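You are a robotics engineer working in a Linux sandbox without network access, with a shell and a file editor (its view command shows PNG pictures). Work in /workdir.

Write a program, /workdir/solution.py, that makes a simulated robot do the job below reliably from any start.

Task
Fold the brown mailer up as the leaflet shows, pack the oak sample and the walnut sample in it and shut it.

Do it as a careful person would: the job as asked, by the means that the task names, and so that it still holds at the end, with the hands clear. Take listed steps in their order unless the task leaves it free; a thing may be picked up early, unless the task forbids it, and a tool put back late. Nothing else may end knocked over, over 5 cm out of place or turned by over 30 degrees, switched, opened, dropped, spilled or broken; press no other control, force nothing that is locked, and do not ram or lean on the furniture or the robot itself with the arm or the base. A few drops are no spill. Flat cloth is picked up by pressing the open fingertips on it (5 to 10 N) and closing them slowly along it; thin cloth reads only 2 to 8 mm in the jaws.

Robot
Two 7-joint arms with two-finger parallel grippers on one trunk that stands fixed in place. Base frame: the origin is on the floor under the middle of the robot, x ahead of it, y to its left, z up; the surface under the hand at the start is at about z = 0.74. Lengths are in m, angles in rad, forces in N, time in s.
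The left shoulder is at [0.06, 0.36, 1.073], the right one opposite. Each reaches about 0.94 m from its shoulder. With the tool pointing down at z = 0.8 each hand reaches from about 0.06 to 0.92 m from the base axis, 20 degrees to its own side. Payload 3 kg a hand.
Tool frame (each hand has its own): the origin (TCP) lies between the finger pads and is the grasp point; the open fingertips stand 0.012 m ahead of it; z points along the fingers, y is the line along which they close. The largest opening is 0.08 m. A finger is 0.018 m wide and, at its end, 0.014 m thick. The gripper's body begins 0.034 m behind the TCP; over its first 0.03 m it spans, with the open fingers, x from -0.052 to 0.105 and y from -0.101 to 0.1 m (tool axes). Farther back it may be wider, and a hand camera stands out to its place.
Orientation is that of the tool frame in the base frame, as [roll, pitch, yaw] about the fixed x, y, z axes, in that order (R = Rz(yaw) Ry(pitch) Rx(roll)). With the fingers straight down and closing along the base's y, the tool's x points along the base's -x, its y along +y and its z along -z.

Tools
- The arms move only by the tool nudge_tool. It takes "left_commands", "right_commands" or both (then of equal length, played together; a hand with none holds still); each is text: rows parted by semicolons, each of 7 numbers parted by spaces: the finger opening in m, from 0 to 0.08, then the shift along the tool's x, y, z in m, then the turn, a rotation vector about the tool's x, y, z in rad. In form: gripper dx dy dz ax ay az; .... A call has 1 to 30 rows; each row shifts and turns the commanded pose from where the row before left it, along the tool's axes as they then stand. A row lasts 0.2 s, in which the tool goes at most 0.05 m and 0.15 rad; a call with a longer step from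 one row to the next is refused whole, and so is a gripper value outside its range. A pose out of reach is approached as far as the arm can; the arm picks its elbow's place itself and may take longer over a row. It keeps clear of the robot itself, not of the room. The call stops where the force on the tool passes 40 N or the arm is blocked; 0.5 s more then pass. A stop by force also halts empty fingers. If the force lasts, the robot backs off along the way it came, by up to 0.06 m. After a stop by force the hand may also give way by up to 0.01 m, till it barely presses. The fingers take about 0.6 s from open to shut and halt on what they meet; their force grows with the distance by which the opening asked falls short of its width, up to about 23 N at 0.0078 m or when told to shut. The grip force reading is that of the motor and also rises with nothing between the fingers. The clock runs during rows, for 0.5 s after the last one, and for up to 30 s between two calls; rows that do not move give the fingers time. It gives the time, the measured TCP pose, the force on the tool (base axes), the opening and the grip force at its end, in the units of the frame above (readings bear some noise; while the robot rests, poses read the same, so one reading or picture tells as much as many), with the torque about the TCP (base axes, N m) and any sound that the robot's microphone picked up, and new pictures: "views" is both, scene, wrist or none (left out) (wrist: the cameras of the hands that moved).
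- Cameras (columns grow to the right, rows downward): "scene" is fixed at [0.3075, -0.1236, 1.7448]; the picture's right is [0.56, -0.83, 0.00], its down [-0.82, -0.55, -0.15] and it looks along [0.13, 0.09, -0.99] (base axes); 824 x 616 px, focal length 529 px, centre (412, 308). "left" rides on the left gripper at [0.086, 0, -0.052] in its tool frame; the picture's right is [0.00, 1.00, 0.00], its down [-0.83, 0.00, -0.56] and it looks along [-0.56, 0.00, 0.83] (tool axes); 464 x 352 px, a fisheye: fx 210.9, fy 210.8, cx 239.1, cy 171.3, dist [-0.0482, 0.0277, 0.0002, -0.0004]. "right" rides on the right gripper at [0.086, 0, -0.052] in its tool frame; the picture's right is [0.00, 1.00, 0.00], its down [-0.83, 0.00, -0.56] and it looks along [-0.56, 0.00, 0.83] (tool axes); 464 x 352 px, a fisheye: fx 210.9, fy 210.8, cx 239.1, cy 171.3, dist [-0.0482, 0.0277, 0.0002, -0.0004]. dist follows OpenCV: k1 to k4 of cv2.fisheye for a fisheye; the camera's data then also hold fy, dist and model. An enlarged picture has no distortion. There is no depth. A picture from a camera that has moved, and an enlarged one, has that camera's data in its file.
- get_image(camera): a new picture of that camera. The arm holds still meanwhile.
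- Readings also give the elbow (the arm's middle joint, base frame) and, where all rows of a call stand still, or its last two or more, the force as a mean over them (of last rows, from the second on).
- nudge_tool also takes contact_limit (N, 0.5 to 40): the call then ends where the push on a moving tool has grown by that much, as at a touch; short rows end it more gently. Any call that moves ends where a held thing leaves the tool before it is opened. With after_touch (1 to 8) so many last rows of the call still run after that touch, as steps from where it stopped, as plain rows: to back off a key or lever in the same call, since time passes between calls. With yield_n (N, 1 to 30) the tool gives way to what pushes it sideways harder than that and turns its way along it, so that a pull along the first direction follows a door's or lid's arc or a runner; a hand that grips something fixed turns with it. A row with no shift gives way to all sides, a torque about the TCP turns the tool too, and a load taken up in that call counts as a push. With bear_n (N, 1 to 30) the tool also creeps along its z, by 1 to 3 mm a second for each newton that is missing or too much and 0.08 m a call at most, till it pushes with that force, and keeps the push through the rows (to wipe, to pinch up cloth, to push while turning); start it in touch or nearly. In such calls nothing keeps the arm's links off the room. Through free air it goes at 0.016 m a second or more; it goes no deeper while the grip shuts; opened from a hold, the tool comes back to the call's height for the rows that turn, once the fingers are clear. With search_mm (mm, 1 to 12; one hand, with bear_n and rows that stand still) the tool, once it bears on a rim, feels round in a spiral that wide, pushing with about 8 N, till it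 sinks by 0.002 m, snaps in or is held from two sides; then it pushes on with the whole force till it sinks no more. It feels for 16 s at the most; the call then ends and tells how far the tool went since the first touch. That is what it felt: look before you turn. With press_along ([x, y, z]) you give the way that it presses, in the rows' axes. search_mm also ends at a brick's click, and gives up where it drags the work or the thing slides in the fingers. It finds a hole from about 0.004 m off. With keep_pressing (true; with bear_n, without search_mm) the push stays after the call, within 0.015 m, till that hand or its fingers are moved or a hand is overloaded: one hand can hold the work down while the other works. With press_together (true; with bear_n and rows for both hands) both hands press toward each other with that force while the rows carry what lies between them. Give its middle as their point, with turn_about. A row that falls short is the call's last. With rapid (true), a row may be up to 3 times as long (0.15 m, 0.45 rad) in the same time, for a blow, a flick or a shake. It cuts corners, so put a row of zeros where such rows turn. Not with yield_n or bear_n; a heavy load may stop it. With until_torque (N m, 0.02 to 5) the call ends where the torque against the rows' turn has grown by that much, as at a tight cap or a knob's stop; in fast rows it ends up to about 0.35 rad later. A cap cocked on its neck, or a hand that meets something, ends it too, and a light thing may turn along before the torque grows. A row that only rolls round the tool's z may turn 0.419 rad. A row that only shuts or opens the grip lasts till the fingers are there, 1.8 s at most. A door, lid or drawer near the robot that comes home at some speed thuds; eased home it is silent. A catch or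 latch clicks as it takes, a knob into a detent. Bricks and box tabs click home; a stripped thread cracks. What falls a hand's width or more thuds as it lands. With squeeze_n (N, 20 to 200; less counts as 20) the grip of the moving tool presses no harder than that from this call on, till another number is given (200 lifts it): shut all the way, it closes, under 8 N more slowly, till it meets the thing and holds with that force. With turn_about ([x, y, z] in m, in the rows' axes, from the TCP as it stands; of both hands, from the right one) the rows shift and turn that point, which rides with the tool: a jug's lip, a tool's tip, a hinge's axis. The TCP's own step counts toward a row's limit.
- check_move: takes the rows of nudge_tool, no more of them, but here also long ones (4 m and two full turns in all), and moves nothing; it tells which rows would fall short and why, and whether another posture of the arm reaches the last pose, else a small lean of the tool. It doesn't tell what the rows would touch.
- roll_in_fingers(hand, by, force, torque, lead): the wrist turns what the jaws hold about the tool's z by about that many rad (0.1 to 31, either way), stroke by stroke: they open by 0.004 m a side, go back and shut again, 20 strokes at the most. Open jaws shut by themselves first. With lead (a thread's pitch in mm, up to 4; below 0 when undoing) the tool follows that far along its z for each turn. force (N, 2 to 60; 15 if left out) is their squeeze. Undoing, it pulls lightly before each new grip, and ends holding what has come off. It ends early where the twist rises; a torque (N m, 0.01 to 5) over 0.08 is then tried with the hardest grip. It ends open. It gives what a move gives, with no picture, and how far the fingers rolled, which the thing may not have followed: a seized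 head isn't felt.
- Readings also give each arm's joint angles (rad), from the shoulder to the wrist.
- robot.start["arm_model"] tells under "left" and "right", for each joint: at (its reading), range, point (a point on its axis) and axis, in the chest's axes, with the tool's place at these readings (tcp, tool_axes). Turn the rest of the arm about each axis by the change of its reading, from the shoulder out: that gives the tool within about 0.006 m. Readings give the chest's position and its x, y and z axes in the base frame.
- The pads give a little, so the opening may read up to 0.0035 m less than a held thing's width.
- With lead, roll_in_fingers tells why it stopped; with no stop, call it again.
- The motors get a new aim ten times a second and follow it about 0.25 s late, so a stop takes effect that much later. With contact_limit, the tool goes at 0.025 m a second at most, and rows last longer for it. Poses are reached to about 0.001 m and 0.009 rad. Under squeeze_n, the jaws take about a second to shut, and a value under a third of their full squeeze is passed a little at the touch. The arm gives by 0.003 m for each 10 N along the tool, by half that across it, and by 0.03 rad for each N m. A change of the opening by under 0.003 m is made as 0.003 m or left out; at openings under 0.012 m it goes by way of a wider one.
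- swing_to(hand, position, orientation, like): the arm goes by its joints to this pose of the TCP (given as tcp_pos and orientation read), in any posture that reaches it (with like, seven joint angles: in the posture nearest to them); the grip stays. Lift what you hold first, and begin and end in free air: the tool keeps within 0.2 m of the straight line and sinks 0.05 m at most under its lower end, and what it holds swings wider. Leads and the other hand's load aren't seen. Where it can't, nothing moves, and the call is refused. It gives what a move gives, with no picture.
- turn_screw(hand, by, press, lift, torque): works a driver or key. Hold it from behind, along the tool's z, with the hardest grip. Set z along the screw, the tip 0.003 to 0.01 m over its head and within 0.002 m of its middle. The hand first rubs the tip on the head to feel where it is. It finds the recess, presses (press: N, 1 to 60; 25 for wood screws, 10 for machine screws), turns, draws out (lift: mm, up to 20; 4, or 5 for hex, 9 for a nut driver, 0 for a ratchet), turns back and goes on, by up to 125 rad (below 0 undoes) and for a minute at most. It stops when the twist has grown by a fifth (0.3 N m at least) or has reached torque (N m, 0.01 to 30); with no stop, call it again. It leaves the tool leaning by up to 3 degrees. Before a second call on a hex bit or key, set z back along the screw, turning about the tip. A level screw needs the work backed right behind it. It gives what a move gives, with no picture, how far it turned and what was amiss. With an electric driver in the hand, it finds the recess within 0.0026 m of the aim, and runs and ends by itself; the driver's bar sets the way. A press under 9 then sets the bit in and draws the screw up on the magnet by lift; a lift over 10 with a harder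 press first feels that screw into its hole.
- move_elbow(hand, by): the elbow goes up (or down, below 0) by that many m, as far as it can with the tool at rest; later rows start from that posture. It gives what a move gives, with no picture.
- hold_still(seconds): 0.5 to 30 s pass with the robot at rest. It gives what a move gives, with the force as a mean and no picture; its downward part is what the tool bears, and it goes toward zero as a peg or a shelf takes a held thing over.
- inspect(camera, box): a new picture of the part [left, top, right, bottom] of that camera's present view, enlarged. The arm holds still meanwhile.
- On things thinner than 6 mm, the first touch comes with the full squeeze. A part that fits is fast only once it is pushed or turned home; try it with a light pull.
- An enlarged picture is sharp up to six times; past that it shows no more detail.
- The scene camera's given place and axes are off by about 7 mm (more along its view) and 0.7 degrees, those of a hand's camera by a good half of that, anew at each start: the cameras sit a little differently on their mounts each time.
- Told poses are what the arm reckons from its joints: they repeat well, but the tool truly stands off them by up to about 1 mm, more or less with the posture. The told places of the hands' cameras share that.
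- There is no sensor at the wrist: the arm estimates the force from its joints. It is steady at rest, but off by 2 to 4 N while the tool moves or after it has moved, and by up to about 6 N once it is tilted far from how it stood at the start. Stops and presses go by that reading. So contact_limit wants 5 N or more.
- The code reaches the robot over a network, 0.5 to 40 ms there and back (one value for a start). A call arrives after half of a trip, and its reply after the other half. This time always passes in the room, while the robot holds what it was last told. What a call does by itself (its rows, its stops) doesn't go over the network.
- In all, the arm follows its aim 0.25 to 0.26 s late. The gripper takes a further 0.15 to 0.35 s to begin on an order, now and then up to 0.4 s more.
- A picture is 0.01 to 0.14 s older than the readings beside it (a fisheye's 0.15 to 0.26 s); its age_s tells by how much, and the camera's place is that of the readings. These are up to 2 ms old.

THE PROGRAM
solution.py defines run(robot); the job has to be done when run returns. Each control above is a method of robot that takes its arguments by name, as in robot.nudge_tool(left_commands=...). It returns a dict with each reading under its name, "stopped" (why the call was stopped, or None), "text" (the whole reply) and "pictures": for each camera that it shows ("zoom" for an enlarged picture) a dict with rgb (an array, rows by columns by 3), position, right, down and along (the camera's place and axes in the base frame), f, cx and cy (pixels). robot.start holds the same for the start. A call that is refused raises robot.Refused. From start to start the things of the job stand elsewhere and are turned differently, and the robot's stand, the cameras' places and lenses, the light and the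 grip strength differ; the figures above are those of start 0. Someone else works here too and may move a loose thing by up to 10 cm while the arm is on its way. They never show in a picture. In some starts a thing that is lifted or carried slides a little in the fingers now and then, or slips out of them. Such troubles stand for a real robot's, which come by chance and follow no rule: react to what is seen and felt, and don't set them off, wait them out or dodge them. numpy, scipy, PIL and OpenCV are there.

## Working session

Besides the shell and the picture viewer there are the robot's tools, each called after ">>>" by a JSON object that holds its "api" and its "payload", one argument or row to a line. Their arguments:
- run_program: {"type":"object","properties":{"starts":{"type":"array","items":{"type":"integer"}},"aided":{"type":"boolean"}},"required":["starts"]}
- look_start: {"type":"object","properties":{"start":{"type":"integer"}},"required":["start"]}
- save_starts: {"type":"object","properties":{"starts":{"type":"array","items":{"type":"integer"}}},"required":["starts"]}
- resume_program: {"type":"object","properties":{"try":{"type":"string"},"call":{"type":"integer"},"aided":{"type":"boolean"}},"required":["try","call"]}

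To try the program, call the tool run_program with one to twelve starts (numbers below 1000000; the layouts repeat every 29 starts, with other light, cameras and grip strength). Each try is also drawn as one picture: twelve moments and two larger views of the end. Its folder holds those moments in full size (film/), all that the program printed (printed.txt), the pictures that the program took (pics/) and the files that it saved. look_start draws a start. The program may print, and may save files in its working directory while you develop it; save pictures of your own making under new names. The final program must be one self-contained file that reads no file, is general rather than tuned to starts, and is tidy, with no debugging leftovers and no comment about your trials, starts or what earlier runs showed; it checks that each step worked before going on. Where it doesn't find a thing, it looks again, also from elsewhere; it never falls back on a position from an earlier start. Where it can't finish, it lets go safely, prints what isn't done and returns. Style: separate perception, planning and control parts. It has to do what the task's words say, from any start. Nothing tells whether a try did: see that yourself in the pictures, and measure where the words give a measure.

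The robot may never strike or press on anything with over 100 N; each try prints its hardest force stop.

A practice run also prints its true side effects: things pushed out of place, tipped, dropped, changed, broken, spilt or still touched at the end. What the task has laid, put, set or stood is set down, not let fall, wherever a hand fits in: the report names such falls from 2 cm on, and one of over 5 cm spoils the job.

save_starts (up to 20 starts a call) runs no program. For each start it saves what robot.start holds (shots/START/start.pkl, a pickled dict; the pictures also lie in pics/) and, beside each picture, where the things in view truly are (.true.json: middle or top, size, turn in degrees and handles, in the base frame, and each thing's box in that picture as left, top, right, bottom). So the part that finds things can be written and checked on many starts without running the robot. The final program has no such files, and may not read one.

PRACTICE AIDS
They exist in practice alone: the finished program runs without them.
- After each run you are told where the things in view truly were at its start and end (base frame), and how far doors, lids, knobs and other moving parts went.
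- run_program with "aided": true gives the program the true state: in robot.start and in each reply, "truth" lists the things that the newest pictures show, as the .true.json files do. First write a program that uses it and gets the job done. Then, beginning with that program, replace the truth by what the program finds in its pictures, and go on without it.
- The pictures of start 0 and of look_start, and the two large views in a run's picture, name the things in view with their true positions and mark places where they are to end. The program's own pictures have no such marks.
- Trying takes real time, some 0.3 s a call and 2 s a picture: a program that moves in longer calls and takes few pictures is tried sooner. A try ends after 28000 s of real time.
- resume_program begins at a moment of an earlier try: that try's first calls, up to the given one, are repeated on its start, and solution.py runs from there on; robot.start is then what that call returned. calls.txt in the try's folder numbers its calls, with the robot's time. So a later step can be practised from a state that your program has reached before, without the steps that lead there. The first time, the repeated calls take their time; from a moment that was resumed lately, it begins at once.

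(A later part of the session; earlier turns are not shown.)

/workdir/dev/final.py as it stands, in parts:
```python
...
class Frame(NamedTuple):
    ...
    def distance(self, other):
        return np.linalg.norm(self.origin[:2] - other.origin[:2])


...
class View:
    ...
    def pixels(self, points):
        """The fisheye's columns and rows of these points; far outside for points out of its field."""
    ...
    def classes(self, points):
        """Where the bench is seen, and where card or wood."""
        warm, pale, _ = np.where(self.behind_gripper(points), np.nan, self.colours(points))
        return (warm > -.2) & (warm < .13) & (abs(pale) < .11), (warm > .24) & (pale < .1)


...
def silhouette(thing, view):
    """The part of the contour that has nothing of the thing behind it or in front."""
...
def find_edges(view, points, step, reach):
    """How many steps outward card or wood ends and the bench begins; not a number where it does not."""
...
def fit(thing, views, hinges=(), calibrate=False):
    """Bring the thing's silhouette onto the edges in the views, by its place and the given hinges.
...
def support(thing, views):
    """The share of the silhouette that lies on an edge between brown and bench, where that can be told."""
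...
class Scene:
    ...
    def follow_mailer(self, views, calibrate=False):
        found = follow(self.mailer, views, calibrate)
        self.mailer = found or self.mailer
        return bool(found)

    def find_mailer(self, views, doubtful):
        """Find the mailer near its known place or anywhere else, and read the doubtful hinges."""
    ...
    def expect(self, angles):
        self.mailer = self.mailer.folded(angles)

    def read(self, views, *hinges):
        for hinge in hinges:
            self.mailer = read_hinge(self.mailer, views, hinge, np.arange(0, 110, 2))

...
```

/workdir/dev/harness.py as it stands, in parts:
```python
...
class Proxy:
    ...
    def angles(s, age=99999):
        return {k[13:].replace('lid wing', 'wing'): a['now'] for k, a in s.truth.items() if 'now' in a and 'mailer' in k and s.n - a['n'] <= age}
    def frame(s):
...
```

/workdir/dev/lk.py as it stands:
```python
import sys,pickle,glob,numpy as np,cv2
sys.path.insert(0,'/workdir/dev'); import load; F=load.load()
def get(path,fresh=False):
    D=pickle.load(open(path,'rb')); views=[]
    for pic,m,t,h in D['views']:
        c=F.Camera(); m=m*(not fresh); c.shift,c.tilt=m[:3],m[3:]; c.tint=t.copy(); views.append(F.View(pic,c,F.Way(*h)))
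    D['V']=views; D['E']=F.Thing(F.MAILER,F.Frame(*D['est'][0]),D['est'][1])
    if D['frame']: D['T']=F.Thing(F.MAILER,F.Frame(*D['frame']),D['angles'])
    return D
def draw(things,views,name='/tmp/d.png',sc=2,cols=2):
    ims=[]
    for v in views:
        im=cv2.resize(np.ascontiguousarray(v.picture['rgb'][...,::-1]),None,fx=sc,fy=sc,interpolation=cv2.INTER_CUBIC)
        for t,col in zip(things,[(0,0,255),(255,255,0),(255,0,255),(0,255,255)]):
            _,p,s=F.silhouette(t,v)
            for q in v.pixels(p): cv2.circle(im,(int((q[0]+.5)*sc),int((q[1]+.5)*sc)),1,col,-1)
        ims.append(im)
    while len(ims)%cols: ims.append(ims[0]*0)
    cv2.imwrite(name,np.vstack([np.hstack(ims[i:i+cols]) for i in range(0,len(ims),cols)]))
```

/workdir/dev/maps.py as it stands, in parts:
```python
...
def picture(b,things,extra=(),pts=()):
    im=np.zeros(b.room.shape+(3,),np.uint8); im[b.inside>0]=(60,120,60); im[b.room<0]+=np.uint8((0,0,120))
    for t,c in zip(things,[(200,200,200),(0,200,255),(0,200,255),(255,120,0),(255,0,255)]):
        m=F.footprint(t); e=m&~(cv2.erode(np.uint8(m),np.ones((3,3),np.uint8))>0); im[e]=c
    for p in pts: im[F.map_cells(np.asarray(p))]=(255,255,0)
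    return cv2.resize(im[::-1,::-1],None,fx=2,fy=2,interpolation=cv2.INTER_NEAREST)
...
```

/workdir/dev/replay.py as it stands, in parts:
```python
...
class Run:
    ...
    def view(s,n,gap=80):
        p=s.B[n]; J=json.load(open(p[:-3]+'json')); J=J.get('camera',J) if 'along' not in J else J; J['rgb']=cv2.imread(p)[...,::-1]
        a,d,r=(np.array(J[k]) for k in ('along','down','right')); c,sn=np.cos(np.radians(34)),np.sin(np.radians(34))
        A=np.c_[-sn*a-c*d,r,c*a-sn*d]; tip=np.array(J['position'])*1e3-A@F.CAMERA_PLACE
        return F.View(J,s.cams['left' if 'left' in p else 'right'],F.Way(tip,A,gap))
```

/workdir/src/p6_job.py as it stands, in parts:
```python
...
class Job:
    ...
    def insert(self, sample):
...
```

```bash
cd /workdir; cat src/p0*.py src/p1*.py
```

```text
"""Fold a one-piece mailer, pack two wood samples in it and shut it.

Lengths are in mm and angles in degrees, except in what is said to the robot.
The mailer's frame has its origin on the bench under the middle of the base panel;
u points to the right, v toward the lid and z up.
"""
from functools import partial
from typing import NamedTuple

import cv2
import numpy as np
from scipy.spatial.transform import Rotation

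HANDS = ("left", "right")
X, Y, Z = np.eye(3)
TIP = 12                                    # the fingertips stand so far ahead of the TCP
FINGER_X, FINGER_Y = 9, 14                  # half a fingertip's width, and its thickness
SHOULDERS = np.array([(60, 360), (60, -360)])
NEAR_REACH, EASY_REACH, FAR_REACH = 340, 760, 785     # of an upright hand, from its shoulder


class Trouble(Exception):
    """A step did not work."""


# ======================================================================================
# Geometry
# ======================================================================================

def vec(*values):
    return np.array(values, float)


def unit(v):
    return v / np.maximum(np.linalg.norm(v, axis=-1, keepdims=True), 1e-9)


def dot(a, b):
    return (a * b).sum(-1)


def sin(angle):
    return np.sin(np.radians(angle))


def cos(angle):
    return np.cos(np.radians(angle))


def wrap(angle, period=360):
    return (angle + period / 2) % period - period / 2


def heading(azimuth):
    return vec(cos(azimuth), sin(azimuth), 0)


def rotation(axis, angle):
    x, y, z = axis
    cross = np.array([[0, -z, y], [z, 0, -x], [-y, x, 0]])
    return np.eye(3) + sin(angle) * cross + (1 - cos(angle)) * cross @ cross


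def turn_between(a, b):
    """The rotation vector (rad, in a's axes) that takes the axes a to the axes b."""
    return Rotation.from_matrix(a.T @ b).as_rotvec()


def span(first, last, step):
    """Even steps of at most the given size, both ends included."""
    return np.linspace(first, last, int(np.ceil(abs(last - first) / step)) + 1)


def lattice(*axes):
    return np.stack(np.meshgrid(*axes, indexing="ij"), -1).astype(float)


class Way(NamedTuple):
    """A hand's pose: the point between the fingertips, the tool's axes and the jaws' gap."""
    tip: np.ndarray
    axes: np.ndarray
    gap: float

    def shifted(self, u=0, v=0, z=0):
        return self._replace(tip=self.tip + (u, v, z))

    def up(self, z):
        return self.shifted(z=z)

    def back(self, distance):
        return self._replace(tip=self.tip - distance * self.axes[:, 2])

    def grip(self, gap):
        return self._replace(gap=gap)

    def on_side(self, side):
        """The pose itself for side 1, its mirror image about u = 0 for side -1."""
        mirror = vec(side, 1, 1)
        return Way(self.tip * mirror, mirror[:, None] * self.axes * (1, side, 1), self.gap)


def hand_pose(reading, hand):
    axes = Rotation.from_euler("xyz", reading[hand + "_orientation"]).as_matrix()
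    tip = np.array(reading[hand + "_tcp_pos"]) * 1000 + TIP * axes[:, 2]
    return Way(tip, axes, float(np.clip(reading[hand + "_gripper_width"] * 1000, 0, 80)))


class Frame(NamedTuple):
    """An upright frame, given in the robot's base frame."""
    origin: np.ndarray
    yaw: float

    @property
    def axes(self):
        return rotation(Z, self.yaw)

    def point(self, local):
        return self.origin + np.asarray(local, float) @ self.axes.T

    def local(self, point):
        return (point - self.origin) @ self.axes

    def out(self, way):
        return Way(self.point(way.tip), self.axes @ way.axes, way.gap)

    def into(self, way):
        return Way(self.local(way.tip), self.axes.T @ way.axes, way.gap)

    def distance(self, other):
        return np.linalg.norm(self.origin[:2] - other.origin[:2])


# ======================================================================================
# Models of the mailer and the samples
# ======================================================================================

class Panel(NamedTuple):
    """A convex slab as it lies in the flat, with the crease that joins it to its parent."""
    outline: list
    parent: str = None
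    pivot: tuple = None
    axis: np.ndarray = None


class Shape:
    """Slabs of one thickness, with points along their rims and on their faces."""

    def __init__(self, panels, thickness, spacing):
        self.panels, self.names, self.thickness = panels, list(panels), thickness
        sides = max(len(panel.outline) for panel in panels.values())
        planes, rim, face = [], [], []
        for index, panel in enumerate(panels.values()):
            corners = np.array([(u, v, thickness / 2) for u, v in panel.outline], float)
            edges = np.roll(corners, -1, 0) - corners
            normals = unit(np.cross(edges, Z))
            normals *= np.sign(dot(normals, corners - corners.mean(0)))[:, None]
            bounds = np.c_[normals, dot(normals, corners)]
            planes.append([*np.resize(bounds, (sides, 4)), (0, 0, 1, thickness), (0, 0, -1, 0)])
            for corner, edge, normal in zip(corners, edges, normals):
                count = max(1, round(np.linalg.norm(edge) / spacing))
                rim += [(index, *corner + edge * (i + .5) / count, *normal) for i in range(count)]
            low, high = corners.min(0) + 4, corners.max(0) - 4
            grid = lattice(*(span(low[i], high[i], 2 * spacing) for i in (0, 1)), [thickness / 2])
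            face += [(index, *p) for p in grid.reshape(-1, 3) if (normals @ p - bounds[:, 3]).max() < -2]
        rim, face = np.array(rim), np.array(face)
        self.planes = np.array(planes)
        self.rim_panel, self.rim, self.rim_normal = rim[:, 0].astype(int), rim[:, 1:4], rim[:, 4:]
        self.face_panel, self.face = face[:, 0].astype(int), face[:, 1:]

    def carried_by(self, hinge):
        """Which panels turn with this hinge."""
        carried = {}
        for name, panel in self.panels.items():
            carried[name] = name == hinge or carried.get(panel.parent, False)
        return np.array(list(carried.values()))


class Thing:
    """A shape at a place, with its creases at given angles (0 where none is given)."""

    def __init__(self, shape, frame, angles=()):
        self.shape, self.frame, self.angles = shape, frame, dict(angles)
        axes, origins = {None: frame.axes}, {None: frame.origin}
        for name, panel in shape.panels.items():
            axes[name], origins[name] = axes[panel.parent], origins[panel.parent]
            if self.angles.get(name):
                turn, pivot = rotation(panel.axis, self.angles[name]), vec(*panel.pivot, shape.thickness / 2)
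                origins[name] = origins[name] + axes[name] @ (pivot - turn @ pivot)
                axes[name] = axes[name] @ turn
        self.axes = np.array([axes[name] for name in shape.names])
        self.origins = np.array([origins[name] for name in shape.names])

    def at(self, frame):
        return Thing(self.shape, frame, self.angles)

    def folded(self, angles):
        return Thing(self.shape, self.frame, {**self.angles, **angles})

    def angle(self, hinge):
        return self.angles.get(hinge, 0)

    def turned(self, panels, vectors):
        return np.einsum("nij,nj->ni", self.axes[panels], vectors)

    def placed(self, panels, points):
        return self.turned(panels, points) + self.origins[panels]

    def rim(self):
        return self.placed(self.shape.rim_panel, self.shape.rim)

    def face(self):
        return self.placed(self.shape.face_panel, self.shape.face)

    def hinge(self, name):
        """A point on the crease and its direction."""
        index, panel = self.shape.names.index(name), self.shape.panels[name]
        pivot = vec(*panel.pivot, self.shape.thickness / 2)
        return self.axes[index] @ pivot + self.origins[index], self.axes[index] @ panel.axis

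    def first_hit(self, eye, points):
        """Where each line of sight first meets the thing: 1 at its point, infinity if nowhere."""
        normals = np.einsum("kij,kmj->kmi", self.axes, self.shape.planes[..., :3])
        height = self.shape.planes[..., 3] + dot(normals, (self.origins - eye)[:, None])
        rate = np.einsum("kmi,ni->nkm", normals, points - eye, optimize=True) + 1e-9
        crossing = height / rate
        enter = np.where(rate < 0, crossing, 0).max(-1)
        leave = np.where(rate > 0, crossing, np.inf).min(-1)
        return np.where(enter < leave, enter, np.inf).min(-1)


def rectangle(us, vs):
    return [(us[0], vs[0]), (us[1], vs[0]), (us[1], vs[1]), (us[0], vs[1])]


def mailer_panels():
    def flipped(outline, u, v=1):
        return [(a * u, b * v) for a, b in outline]

    ear = [(89.8, 114.5), (116.3, 112.7), (141.6, 98.3), (141.6, 63), (138, 58.7), (89.8, 58.5)]
    wing = [(82, 119), (89.7, 120.7), (96, 123), (106.8, 130.6), (116, 140), (133, 165.4), (133, 201.3), (82, 220)]
    tuck = [(77, 227.1), (77, 257), (75.6, 267), (71, 274), (63.5, 279), (55, 281)]
    inner = [(161.1, 53.2), (161.1, -53.2), (218.8, -50.3), (218.8, 50.3)]
    tab = [(218.8, 17.5), (222, 20.5), (222, 38), (218.8, 41)]
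    panels = {
        "base": Panel(rectangle((-93.3, 93.3), (-56.5, 56.5))),
        "front wall": Panel(rectangle((-89.7, 89.7), (-116.8, -56.5)), "base", (0, -56.5), -X),
        "back wall": Panel(rectangle((-89.7, 89.7), (56.5, 117.5)), "base", (0, 56.5), X),
        "lid": Panel(rectangle((-82.4, 82.4), (117.5, 227.1)), "back wall", (0, 117.5), X),
        "tuck flap": Panel(tuck + flipped(tuck, -1)[::-1], "lid", (0, 227.1), X),
    }
    for side, word in ((-1, "left"), (1, "right")):
        for name, outline, parent, crease in (
                ("front ear", flipped(ear, 1, -1), "front wall", 89.8),
                ("back ear", ear, "back wall", 89.8),
                ("wing", wing, "lid", 82),
                ("outer wall", rectangle((93.3, 154.3), (-57.6, 57.6)), "base", 93.3),
                ("wall top", rectangle((154.3, 161.1), (-53.5, 53.5)), f"{word} outer wall", 154.3),
                ("inner wall", inner, f"{word} wall top", 161.1),
                ("back tab", tab, f"{word} inner wall", 218.8),
                ("front tab", flipped(tab, 1, -1), f"{word} inner wall", 218.8)):
            panels[f"{word} {name}"] = Panel(flipped(outline, side), parent, (crease * side, 0), -Y * side)
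    return panels


CARD = 3
MAILER = Shape(mailer_panels(), CARD, 8)
SAMPLE = Shape({"block": Panel(rectangle((-47.5, 47.5), (-25, 25)))}, 17, 4)


# ======================================================================================
# Perception
# ======================================================================================

BENCH_HEIGHT = 740                                 # until the fingertips have felt it
CELL = 5
MAP_X, MAP_Y = np.arange(100, 1100, CELL), np.arange(-620, 720, CELL)
WARM_EDGE = .19                                    # half way from the bench's tint to the card's
CAMERA_PLACE = vec(86, 0, -52 - TIP)               # in the tool's axes, from the fingertips
PAD_THICKNESS, PAD_END = 8.2, -3.1                 # of a finger's dark pad, as the camera sees it


def chroma(rgb):
    return np.log(rgb[..., ::2] / rgb[..., 1:2])


class Camera:
    """What is learnt about one hand camera: how it sees the bench, and how it sits on its mount.

    The shift and the tilt (a rotation vector, about the fingertips) are in the tool's axes.
    """

    def __init__(self):
        self.shift, self.tilt, self.tint = np.zeros(3), np.zeros(3), None

    def learn_tint(self, tints):
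        """The bench's tint is the commonest greenish one."""
        counts, reds, blues = np.histogram2d(*tints.reshape(-1, 2).T, bins=60, range=((-.45, .15), (-.55, .05)))
        reds, blues = reds[:-1] + .005, blues[:-1] + .005
        greenish = reds[:, None] + blues < -.14
        i, j = np.unravel_index(cv2.GaussianBlur(counts * greenish, (0, 0), 2.5).argmax(), counts.shape)
        self.tint = vec(reds[i], blues[j])


class View:
    """One picture of a hand camera."""

    def __init__(self, picture, camera, hand):
        self.picture, self.camera, self.hand = picture, camera, hand
        self.image = cv2.GaussianBlur(np.asarray(picture["rgb"], np.float32), (0, 0), .6) + 4
        if camera.tint is None:
            camera.learn_tint(chroma(self.image))

    @property
    def tilt(self):
        return Rotation.from_rotvec(self.hand.axes @ self.camera.tilt).as_matrix()

    @property
    def eye(self):
        return self.hand.tip + self.tilt @ self.hand.axes @ (CAMERA_PLACE + self.camera.shift)

    def behind_gripper(self, points):
        eye, sight = (self.eye - self.hand.tip) @ self.hand.axes, (points - self.eye) @ self.hand.axes
        crossing = eye + sight * (eye[0] - FINGER_X) / np.maximum(-sight[..., :1], 1e-3)
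        across, back, half = abs(crossing[..., 1]), -crossing[..., 2], self.hand.gap / 2
        finger = (back > -3) & (across > .8 * half - 3) & (across < half + FINGER_Y + 3 + np.clip(back - 13, 0, 14))
        return finger | (back > 40)

    def pixels(self, points):
        """The fisheye's columns and rows of these points; far outside for points out of its field."""
        p = self.picture
        rays = (points - self.eye) @ self.tilt @ np.c_[p["right"], p["down"], p["along"]]
        radius = np.hypot(rays[..., 0], rays[..., 1]) + 1e-9
        angle = np.arctan2(radius, rays[..., 2])
        bent = angle * np.polyval([*p["dist"][::-1], 1], angle ** 2)
        pixels = rays[..., :2] * (bent / radius)[..., None] * (p["f"], p["fy"]) + (p["cx"], p["cy"])
        return np.where((angle < 1.04)[..., None], pixels, -100)

    def rgb(self, points):
        """The colour at each point; not a number outside the picture."""
        pixels = self.pixels(points).astype(np.float32)
        flat = pixels.reshape(len(pixels), -1, 2) if pixels.size else np.zeros((1, 1, 2), np.float32)
        found = cv2.remap(self.image, flat, None, cv2.INTER_LINEAR, borderValue=(np.nan,) * 3)
        return np.resize(found, (*pixels.shape[:-1], 3))

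    def colours(self, points):
        """Warmth and paleness against the bench, and brightness."""
        rgb = self.rgb(points)
        return np.stack([*np.moveaxis(chroma(rgb) - self.camera.tint, -1, 0), np.log(rgb[..., 1])])

    def classes(self, points):
        """Where the bench is seen, and where card or wood."""
        warm, pale, _ = np.where(self.behind_gripper(points), np.nan, self.colours(points))
        return (warm > -.2) & (warm < .13) & (abs(pale) < .11), (warm > .24) & (pale < .1)


def learn_shift(views):
    """Find how one camera is shifted on its mount, from where it sees the edges of its own open jaws' pads."""
    camera, half = views[0].camera, views[0].hand.gap / 2
    spots = np.array([(FINGER_X, side * (half + y), z)
                      for side in (-1, 1) for y, z in ((PAD_THICKNESS, -10), (4, PAD_END))])
    outward = unit(np.cross([-Z, -Y, Z, -Y], spots - CAMERA_PLACE))
    outward *= np.sign(dot(outward, np.array([-Y, Z, Y, Z])))[:, None]
    offsets = np.arange(-8, 8.01, .1)
    lines = spots[:, None] + offsets[:, None] * outward[:, None]
    for _ in range(4):
        light = np.sqrt([view.rgb(view.hand.tip + lines @ view.hand.axes.T)[..., 1] for view in views])
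        rise = light[..., 10:] - light[..., :-10]
        misses = np.median(offsets[5:-5][np.nan_to_num(rise).argmax(-1)], 0)
        camera.shift = camera.shift - np.linalg.lstsq(outward, misses, rcond=None)[0]
    if np.linalg.norm(camera.shift) > 15:
        camera.shift = np.zeros(3)
        raise Trouble("a camera does not see its jaws")


def map_points(z):
    return lattice(MAP_X, MAP_Y, [z])[:, :, 0]


def map_cells(points):
    cells = np.rint((points[..., :2] - (MAP_X[0], MAP_Y[0])) / CELL).astype(int)
    return cells[..., 0].clip(0, len(MAP_X) - 1), cells[..., 1].clip(0, len(MAP_Y) - 1)


def carve(views, z):
    """A map at the height z: -1 where some view sees the bench, else 1 where one sees card or wood."""
    bench, brown = np.any([view.classes(map_points(z)) for view in views], 0)
    return np.where(bench, -1, brown).astype(np.float32)


def bare_bench(views, z):
    """A map of where the bench shows, to the camera that looks most steeply down on each cell."""
    points = map_points(z)
    steepness = [unit(view.eye - points)[..., 2] * np.isfinite(view.rgb(points)[..., 0]) * ~view.behind_gripper(points)
                 for view in views]
    return np.choose(np.argmax(steepness, 0), [view.classes(points)[0] for view in views])


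def footprint(thing, margin=0):
    """The map cells under a thing."""
    mask = np.zeros((len(MAP_X), len(MAP_Y)), np.uint8)
    rim = np.stack(map_cells(thing.rim())[::-1], -1).astype(np.int32)
    for index in range(len(thing.shape.names)):
        cv2.fillConvexPoly(mask, cv2.convexHull(rim[thing.shape.rim_panel == index]), 1)
    return cv2.distanceTransform(1 - mask, cv2.DIST_L2, 5) * CELL <= margin


def search(thing, views, taken=(), yaws=range(0, 360, 5)):
    """Try the thing all over the bench, away from the taken things. Gives the best place and its score."""
    z = thing.frame.origin[2]
    middle = Frame(vec(MAP_X.mean(), MAP_Y.mean(), z), 0)
    model = thing.at(middle)
    body = middle.local(model.face())
    ring = middle.local(map_points(z)[footprint(model, 25) & ~footprint(model, 10)])
    body, ring = body[::1 + len(body) // 200], ring[::1 + len(ring) // 200]
    levels = np.rint(body[:, 2] / 15) * 15
    maps = {level: carve(views, z + level) for level in {0, *levels}}
    free = ~np.any([footprint(other, 15) for other in taken] + [np.zeros_like(maps[0], bool)], 0)
    reach = int(np.linalg.norm(ring, axis=1).max() / CELL) + 2
    maps = {level: np.pad(found * free, reach) for level, found in maps.items()}
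    probes = [(p, level, 1 / len(body)) for p, level in zip(body, levels)] + [(p, 0, -1 / len(ring)) for p in ring]
    best = (-np.inf,)
    for yaw in yaws:
        score, axes = np.zeros(free.shape, np.float32), rotation(Z, yaw)
        for point, level, weight in probes:
            i, j = np.rint((axes @ point)[:2] / CELL).astype(int) + reach
            score += weight * maps[level][i:i + free.shape[0], j:j + free.shape[1]]
        i, j = np.unravel_index(score.argmax(), score.shape)
        best = max(best, (score[i, j] / 2, MAP_X[i], MAP_Y[j], yaw))
    return thing.at(Frame(vec(best[1], best[2], z), best[3])), best[0]


def contour(thing, view, chosen=slice(None)):
    """The panels' rims as the camera sees them: panel, point, and a step outward of a pixel or more."""
    shape = thing.shape
    panels = shape.rim_panel[chosen]
    points, outward = thing.placed(panels, shape.rim[chosen]), thing.turned(panels, shape.rim_normal[chosen])
    sight, normal = points - view.eye, thing.axes[panels, :, 2]
    face = -normal * np.sign(dot(sight, outward) * dot(sight, normal))[:, None]
    step = unit(np.cross(np.cross(normal, outward), sight))
    size = np.hypot(np.linalg.norm(sight, axis=1) / view.picture["f"], .7)
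    step *= (np.sign(dot(step, outward + face)) * size)[:, None]
    return panels, points + face * shape.thickness / 2, step


def silhouette(thing, view):
    """The part of the contour that has nothing of the thing behind it or in front."""
    panels, points, step = contour(thing, view)
    for distance in (3, .6):
        clear = np.isinf(thing.first_hit(view.eye, points + distance * step))
        panels, points, step = panels[clear], points[clear], step[clear]
    return panels, points, step


def find_edges(view, points, step, reach):
    """How many steps outward card or wood ends and the bench begins; not a number where it does not."""
    offsets = np.arange(-reach - 3, reach + 3.1, .5)
    line = points[:, None] + offsets[:, None] * step[:, None]
    bench, brown = view.classes(line)
    warm = view.colours(line)[0] > WARM_EDGE
    places = np.where(warm[:, 5:-6] & ~warm[:, 6:-5] & brown[:, :-11] & bench[:, 11:], offsets[5:-6], np.inf)
    each = np.arange(len(points))
    nearest = places[each, abs(places).argmin(1)]
    found = np.isfinite(nearest)

    offsets = np.where(found, nearest, 0)[:, None] + np.arange(-2, 3.6, .25)
    rgb = view.rgb(points[:, None] + offsets[..., None] * step[:, None])
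    unlike_bench = np.linalg.norm(rgb - rgb[:, -1:], axis=-1)
    level = unlike_bench - unlike_bench.max(1, keepdims=True) / 2
    last = -2 - (level[:, -2::-1] > 0).argmax(1)
    share = level[each, last] / np.maximum(level[each, last] - level[each, last + 1], 1e-6)
    return np.where(found, offsets[each, last] + .25 * share, np.nan)


def fit(thing, views, hinges=(), calibrate=False):
    """Bring the thing's silhouette onto the edges in the views, by its place and the given hinges.

    With calibrate, the cameras' tilts are fitted too.
    """
    cameras = list({id(view.camera): view.camera for view in views}.values()) if calibrate else []
    spread = np.r_[15, 15, .01, 8, [5] * len(hinges), [.005] * 3 * len(cameras)]
    change = np.r_[np.zeros(4 + len(hinges)), *(camera.tilt for camera in cameras)]
    start = thing
    for reach in (10, 6, 3, 2):
        rows, misses = [], []
        for view in views:
            panels, points, step = silhouette(thing, view)
            miss = find_edges(view, points, step, reach)
            gain = step / dot(step, step)[:, None]
            columns = [gain, np.radians(np.cross(points - thing.frame.origin, gain)[:, 2])]
            for hinge in hinges:
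                pivot, axis = thing.hinge(hinge)
                carried = thing.shape.carried_by(hinge)[panels]
                columns.append(np.radians(np.cross(points - pivot, gain) @ axis) * carried)
            for camera in cameras:
                columns.append(np.cross(gain, points - view.hand.tip) @ view.hand.axes * (camera is view.camera))
            rows.append(np.column_stack(columns)[np.isfinite(miss)])
            misses.append(miss[np.isfinite(miss)])
        rows, misses, delta = np.vstack(rows), np.concatenate(misses), np.zeros(len(change))
        for scale in (.5, .35, .25, .25):
            weights = 1 / (1 + ((misses - rows @ delta) / (scale * reach)) ** 2)
            normal = rows.T * weights @ rows + np.diag(spread ** -2.)
            delta = np.linalg.solve(normal, rows.T @ (weights * misses) - change / spread ** 2)
        change = change + delta
        frame = Frame(start.frame.origin + change[:3], start.frame.yaw + change[3])
        thing = start.at(frame).folded({h: start.angle(h) + a for h, a in zip(hinges, change[4:])})
        for camera, tilt in zip(cameras, change[4 + len(hinges):].reshape(-1, 3)):
            camera.tilt = tilt
    return thing


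def support(thing, views):
    """The share of the silhouette that lies on an edge between brown and bench, where that can be told."""
    hits = tests = 0
    for view in views:
        _, points, step = silhouette(thing, view)
        inside, outside = points - 4 * step, points + 4 * step
        (bare, brown), (bench, brown_too) = view.classes(inside), view.classes(outside)
        warm, pale, light = view.colours(inside) - view.colours(outside)
        alike = (np.hypot(warm, pale) < .12) & (abs(light) < .6)
        found = np.isfinite(find_edges(view, points, step, 2))
        hits += found.sum()
        tests += (found | bare | (brown & (bench | (brown_too & alike)))).sum()
    return hits / (tests + 6)
```

```bash
cd /workdir; cat src/p2*.py
```

```text
def evidence(thing, view, panels):
    """How well these panels agree with the view: their rims should show as edges, their faces not as bench."""
    shape = thing.shape
    _, points, step = contour(thing, view, panels[shape.rim_panel])
    seen = (thing.first_hit(view.eye, points + step) > .97) & ~view.behind_gripper(points)
    warm, _, light = view.colours(points[seen, None] + np.arange(-3, 2.1)[:, None] * step[seen, None])
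    contrast = np.hypot(2 * (warm[:, 2:] - warm[:, :-2]), light[:, 2:] - light[:, :-2]) @ np.array([.1, .3, .4, .2])
    on_bench = view.classes(thing.face()[panels[shape.face_panel]])[0]
    return np.nansum(np.minimum(contrast / .2, 1) - .45) - 1.5 * on_bench.sum()


def read_hinge(thing, views, hinge, angles):
    """The thing with this hinge at the one of the angles that agrees best with the views."""
    panels = thing.shape.carried_by(hinge)
    return max((thing.folded({hinge: angle}) for angle in angles),
               key=lambda guess: sum(evidence(guess, view, panels) for view in views))


def follow(thing, views, calibrate=False):
    """The thing as it is seen near its known place and shape; None if it is not there."""
    walls = () if thing.angle("right inner wall") > 60 else ("front wall", "back wall")
    loose = [hinge for hinge in (*walls, "lid", "tuck flap") if thing.angle(hinge)]
    guesses = [thing]
    if thing.angle("back wall") > 30:
        hinge = "back wall" if walls else "lid"
        guesses.append(read_hinge(thing, views, hinge, thing.angle(hinge) + span(-12, 12, 2)))
    found = max((fit(guess, views, loose, calibrate) for guess in guesses), key=lambda fitted: support(fitted, views))
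    return found if support(found, views) > .58 else None


def in_plain_view(thing, view, others):
    """Whether the thing is near enough to the camera, and not much of it is hidden."""
    rim = thing.rim()
    hidden = np.any([view.behind_gripper(rim), *(other.first_hit(view.eye, rim) < 1 for other in others)], 0)
    return hidden.mean() < .4 and np.linalg.norm(thing.frame.origin - view.eye) < 620


def find(thing, views, others=(), **options):
    """The thing as it is seen anywhere but on the others; None if it is nowhere."""
    taken = list(others)
    for _ in range(4):
        guess, score = search(thing, views, taken, **options)
        if score < .35:
            break
        plain = [view for view in views if in_plain_view(guess, view, others)]
        half_turned = guess.at(Frame(guess.frame.origin, guess.frame.yaw + 180))
        found = plain and (follow(guess, plain) or follow(half_turned, plain))
        if found:
            return found
        taken.append(guess)
    return None


class Scene:
    """What is known of the mailer and of the samples that still lie on the bench."""

    def __init__(self, robot):
        self.robot = robot
        self.cameras = {hand: Camera() for hand in HANDS}
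        self.mailer = Thing(MAILER, Frame(BENCH_HEIGHT * Z, 0))
        self.samples = []

    @property
    def height(self):
        return self.mailer.frame.origin[2]

    def set_height(self, z):
        frame = self.mailer.frame
        self.mailer = self.mailer.at(Frame(vec(*frame.origin[:2], z), frame.yaw))

    def look(self, hands=HANDS):
        reading = self.robot.hold_still(seconds=.5)
        return [View(self.robot.get_image(camera=hand)["pictures"][hand], self.cameras[hand], hand_pose(reading, hand))
                for hand in hands]

    def follow_mailer(self, views, calibrate=False):
        found = follow(self.mailer, views, calibrate)
        self.mailer = found or self.mailer
        return bool(found)

    def find_mailer(self, views, doubtful):
        """Find the mailer near its known place or anywhere else, and read the doubtful hinges."""
        known = self.mailer
        self.read(views, *doubtful)
        found = follow(self.mailer, views) or find(self.mailer, views) or (doubtful and find(known, views))
        self.mailer = found or known
        if found:
            self.read(views, *doubtful)
        return bool(found)

    def find_samples(self, views, count):
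        self.samples, model = [], Thing(SAMPLE, Frame(self.height * Z, 0))
        for _ in range(count):
            found = find(model, views, [self.mailer, *self.samples], yaws=range(0, 180, 10))
            if not found:
                return False
            self.samples.append(found)
        return True

    def expect(self, angles):
        self.mailer = self.mailer.folded(angles)

    def read(self, views, *hinges):
        for hinge in hinges:
            self.mailer = read_hinge(self.mailer, views, hinge, np.arange(0, 110, 2))

    def lacking(self, folds):
        """The hinges that stand under their least angles."""
        return [hinge for hinge, (_, least) in folds.items() if self.mailer.angle(hinge) < least]
```

```bash
cd /workdir; cat runs/112_start891/calls.txt | cut -c1-150 | tail -120; ls runs/112_start891; ls runs/112_start891/pics | wc -l
```

```text
83 98.8 s nudge_tool
84 99.7 s nudge_tool
85 101.8 s nudge_tool
86 104.2 s swing_to
87 105.2 s hold_still
88 105.2 s get_image
89 105.2 s get_image
90 109.1 s swing_to
91 112.1 s swing_to
92 113.8 s nudge_tool
93 114.8 s hold_still
94 114.8 s get_image
95 114.8 s get_image
96 116.7 s nudge_tool
97 119.8 s nudge_tool
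98 120.7 s nudge_tool
99 121.6 s nudge_tool
100 123.7 s nudge_tool
101 126.0 s swing_to
102 128.8 s swing_to
103 129.8 s hold_still
104 129.8 s get_image
105 129.8 s get_image
106 130.9 s nudge_tool
107 133.5 s swing_to
108 134.7 s swing_to
109 137.1 s nudge_tool
110 138.1 s hold_still
111 138.1 s get_image
112 138.1 s get_image
113 140.6 s nudge_tool
114 141.3 s nudge_tool
115 143.0 s nudge_tool
116 144.3 s nudge_tool
117 147.2 s nudge_tool
118 150.2 s nudge_tool
119 156.7 s nudge_tool
120 158.2 s nudge_tool
121 160.5 s nudge_tool
122 168.0 s hold_still
123 170.7 s nudge_tool
124 171.4 s nudge_tool
125 174.7 s nudge_tool
126 175.7 s hold_still
127 175.7 s get_image
128 175.7 s get_image
129 179.0 s swing_to
130 181.2 s swing_to
131 184.1 s nudge_tool
132 185.1 s hold_still
133 185.1 s get_image
134 185.1 s get_image
135 186.5 s nudge_tool
136 187.8 s nudge_tool
137 189.8 s nudge_tool
138 192.5 s swing_to
139 194.8 s swing_to
140 195.8 s hold_still
141 195.8 s get_image
142 195.8 s get_image
143 196.9 s nudge_tool
144 199.6 s swing_to
145 202.6 s swing_to
146 205.3 s nudge_tool
147 206.3 s hold_still
148 206.3 s get_image
149 206.3 s get_image
150 207.8 s nudge_tool
151 209.1 s nudge_tool
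152 211.0 s nudge_tool
153 213.7 s swing_to
154 216.1 s swing_to
155 217.1 s hold_still
156 217.1 s get_image
157 217.1 s get_image
158 218.1 s nudge_tool
159 220.8 s swing_to
160 223.8 s swing_to
161 226.6 s nudge_tool
162 227.6 s hold_still
163 227.6 s get_image
164 227.6 s get_image
165 229.0 s nudge_tool
166 230.3 s nudge_tool
167 232.3 s nudge_tool
168 235.0 s swing_to
169 237.3 s swing_to
170 238.3 s hold_still
171 238.3 s get_image
172 238.3 s get_image
173 239.4 s nudge_tool
174 242.1 s swing_to
175 245.1 s swing_to
176 247.8 s nudge_tool
177 248.8 s hold_still
178 248.8 s get_image
179 248.8 s get_image
180 250.2 s nudge_tool
181 251.6 s nudge_tool
182 253.5 s nudge_tool
183 256.2 s swing_to
184 258.5 s swing_to
185 259.5 s hold_still
186 259.5 s get_image
187 259.6 s get_image
188 260.6 s nudge_tool
189 263.3 s swing_to
190 266.3 s swing_to
191 269.0 s nudge_tool
192 270.0 s hold_still
193 270.0 s get_image
194 270.1 s get_image
195 271.5 s nudge_tool
196 272.8 s nudge_tool
197 274.7 s nudge_tool
198 277.4 s swing_to
199 279.8 s swing_to
200 280.8 s hold_still
201 280.8 s get_image
202 280.8 s get_image
calls.txt
film
film.png
pics
printed.txt
solution.py
114
```

```bash
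cd /workdir; cat > dev/t891.py <<'E'
import sys; sys.path.insert(0,'/workdir/dev')
from replay import *
R=Run('112_start891'); sc=R.sc
def V(n): return [R.view(n),R.view(n+1)]
def P(): f=sc.mailer.frame; return f.origin,round(f.yaw,1),{k:round(float(v),1) for k,v in sc.mailer.angles.items()}
print(P())
for n in sorted(R.B):
    pass
print(sorted(R.B))
print('find',sc.find_mailer(V(104),[]),P())
print('follow',sc.follow_mailer([R.view(111,0),R.view(112,0)]),P())
sc.expect({'front wall':82})
v=V(127); sc.follow_mailer(v); sc.read(v,'front wall'); print(sc.follow_mailer(v),P())
base=sc.mailer
ims=[]
for n in (133,147):
    v=[R.view(n,0),R.view(n+1,0)]
    f=F.fit(base,v,['front wall'])
    print(n,f.frame.origin,f.frame.yaw,f.angles,F.support(f,v),[F.support(f,[w]) for w in v],F.support(base,v))
    row=[]
    for w in v:
        im=np.ascontiguousarray(w.picture['rgb'][...,::-1]); im=cv2.resize(im,None,fx=2,fy=2,interpolation=cv2.INTER_CUBIC)
        _,pts,step=F.silhouette(f,w)
        found=np.isfinite(F.find_edges(w,pts,step,2))
        inside,outside=pts-4*step,pts+4*step
        (bare,brown),(bench,b2)=w.classes(inside),w.classes(outside)
        for p,ok,ba,br,be in zip(w.pixels(pts),found,bare,brown,bench):
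            cv2.circle(im,tuple(int(x) for x in p*2+1),2,(0,255,0) if ok else (0,0,255) if ba else (255,0,255) if br and be else (255,255,0),-1)
        row.append(im)
    ims.append(np.hstack(row))
cv2.imwrite('dev/t891.png',np.vstack(ims))
E
python3 dev/t891.py
```

```text
(array([448.2, 135.5, 740.3]), np.float64(291.3), {})
[5, 6, 13, 14, 20, 21, 24, 25, 28, 29, 34, 35, 39, 40, 44, 45, 49, 52, 55, 66, 67, 71, 74, 77, 88, 89, 94, 95, 104, 105, 111, 112, 127, 128, 133, 134, 141, 142, 148, 149, 156, 157, 163, 164, 171, 172, 178, 179, 186, 187, 193, 194, 201, 202]
find True (array([425.9, 143.1, 740.3]), np.float64(274.4), {})
follow True (array([424.2, 142.7, 740.3]), np.float64(273.1), {})
True (array([428.2, 135.1, 740.3]), np.float64(273.6), {'front wall': 82.3})
133 [431.5 127.6 740.3] 275.1633789159661 {'front wall': np.float64(82.30943003121095)} 0.7391304347826086 [np.float64(0.3181818181818182), np.float64(0.8301886792452831)] 0.5416666666666666Traceback (most recent call last):
  File "/workdir/dev/t891.py", line 17, in <module>
    v=[R.view(n,0),R.view(n+1,0)]
       ~~~~~~^^^^^
  File "/workdir/dev/replay.py", line 14, in view
    p=s.B[n]; J=json.load(open(p[:-3]+'json')); J=J.get('camera',J) if 'along' not in J else J; J['rgb']=cv2.imread(p)[...,::-1]
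      ~~~^^^
KeyError: 147
```

View /workdir/dev/t891.png

```text
The path /workdir/dev/t891.png does not exist. Please provide a valid path.
```

```bash
cd /workdir; cat > dev/t891.py <<'E'
import sys; sys.path.insert(0,'/workdir/dev')
from replay import *
R=Run('112_start891'); sc=R.sc
def V(n,g=80): return [R.view(n,g),R.view(n+1,g)]
def P(): f=sc.mailer.frame; return f.origin,round(f.yaw,1),{k:round(float(v),1) for k,v in sc.mailer.angles.items()}
print('find',sc.find_mailer(V(104),[]),P())
print('follow',sc.follow_mailer(V(111,0)),P())
sc.expect({'front wall':82})
v=V(127); sc.follow_mailer(v); sc.read(v,'front wall'); print(sc.follow_mailer(v),P())
ims=[]
def draw(f,v):
    row=[]
    for w in v:
        im=np.ascontiguousarray(w.picture['rgb'][...,::-1]); im=cv2.resize(im,None,fx=2,fy=2,interpolation=cv2.INTER_CUBIC)
        _,pts,step=F.silhouette(f,w)
        found=np.isfinite(F.find_edges(w,pts,step,2))
        inside,outside=pts-4*step,pts+4*step
        (bare,brown),(bench,b2)=w.classes(inside),w.classes(outside)
        for p,ok,ba,br,be in zip(w.pixels(pts),found,bare,brown,bench):
            cv2.circle(im,tuple(int(x) for x in p*2+1),2,(0,255,0) if ok else (0,0,255) if ba else (255,0,255) if br and be else (255,255,0),-1)
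        row.append(im)
    ims.append(np.hstack(row))
for n in (133,141,148,156,163,171,178):
    v=V(n,80 if n in (141,156,171) else 0)
    base=sc.mailer
    f=F.fit(base,v,['front wall'])
    print(n,f.frame.origin,round(f.frame.yaw,1),f.angles,round(F.support(f,v),2),[round(F.support(f,[w]),2) for w in v],round(F.support(base,v),2),'dist',round(f.frame.distance(base.frame),1))
    if n in (133,141,148): draw(f,v)
    if n in (141,156,171): sc.find_mailer(v,[])
    else: sc.follow_mailer(v)
cv2.imwrite('dev/t891.png',np.vstack(ims))
E
python3 dev/t891.py
```

```text
find True (array([425.9, 143.1, 740.3]), np.float64(274.4), {})
follow True (array([424.2, 142.7, 740.3]), np.float64(273.1), {})
True (array([428.2, 135.1, 740.3]), np.float64(273.6), {'front wall': 82.3})
133 [431.5 127.6 740.3] 275.2 {'front wall': np.float64(82.30943003121095)} 0.74 [np.float64(0.32), np.float64(0.83)] 0.54 dist 8.2
141 [426.  142.  740.3] 273.7 {'front wall': np.float64(83.08195702771206)} 0.83 [np.float64(0.95), np.float64(0.65)] 0.35 dist 15.4
148 [432.5 129.4 740.3] 274.6 {'front wall': np.float64(83.08195702771206)} 0.71 [np.float64(0.18), np.float64(0.8)] 0.55 dist 14.1
156 [426.2 141.9 740.3] 273.8 {'front wall': np.float64(83.17060391449465)} 0.85 [np.float64(0.95), np.float64(0.67)] 0.29 dist 13.9
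163 [430.7 125.9 740.3] 275.6 {'front wall': np.float64(83.17060391449465)} 0.65 [np.float64(0.35), np.float64(0.71)] 0.53 dist 16.5
171 [426.2 142.  740.3] 273.7 {'front wall': np.float64(82.91930760812834)} 0.84 [np.float64(0.95), np.float64(0.66)] 0.33 dist 16.7
178 [430.9 127.  740.3] 275.4 {'front wall': np.float64(82.91930760812834)} 0.68 [np.float64(0.3), np.float64(0.77)] 0.57 dist 15.8
```

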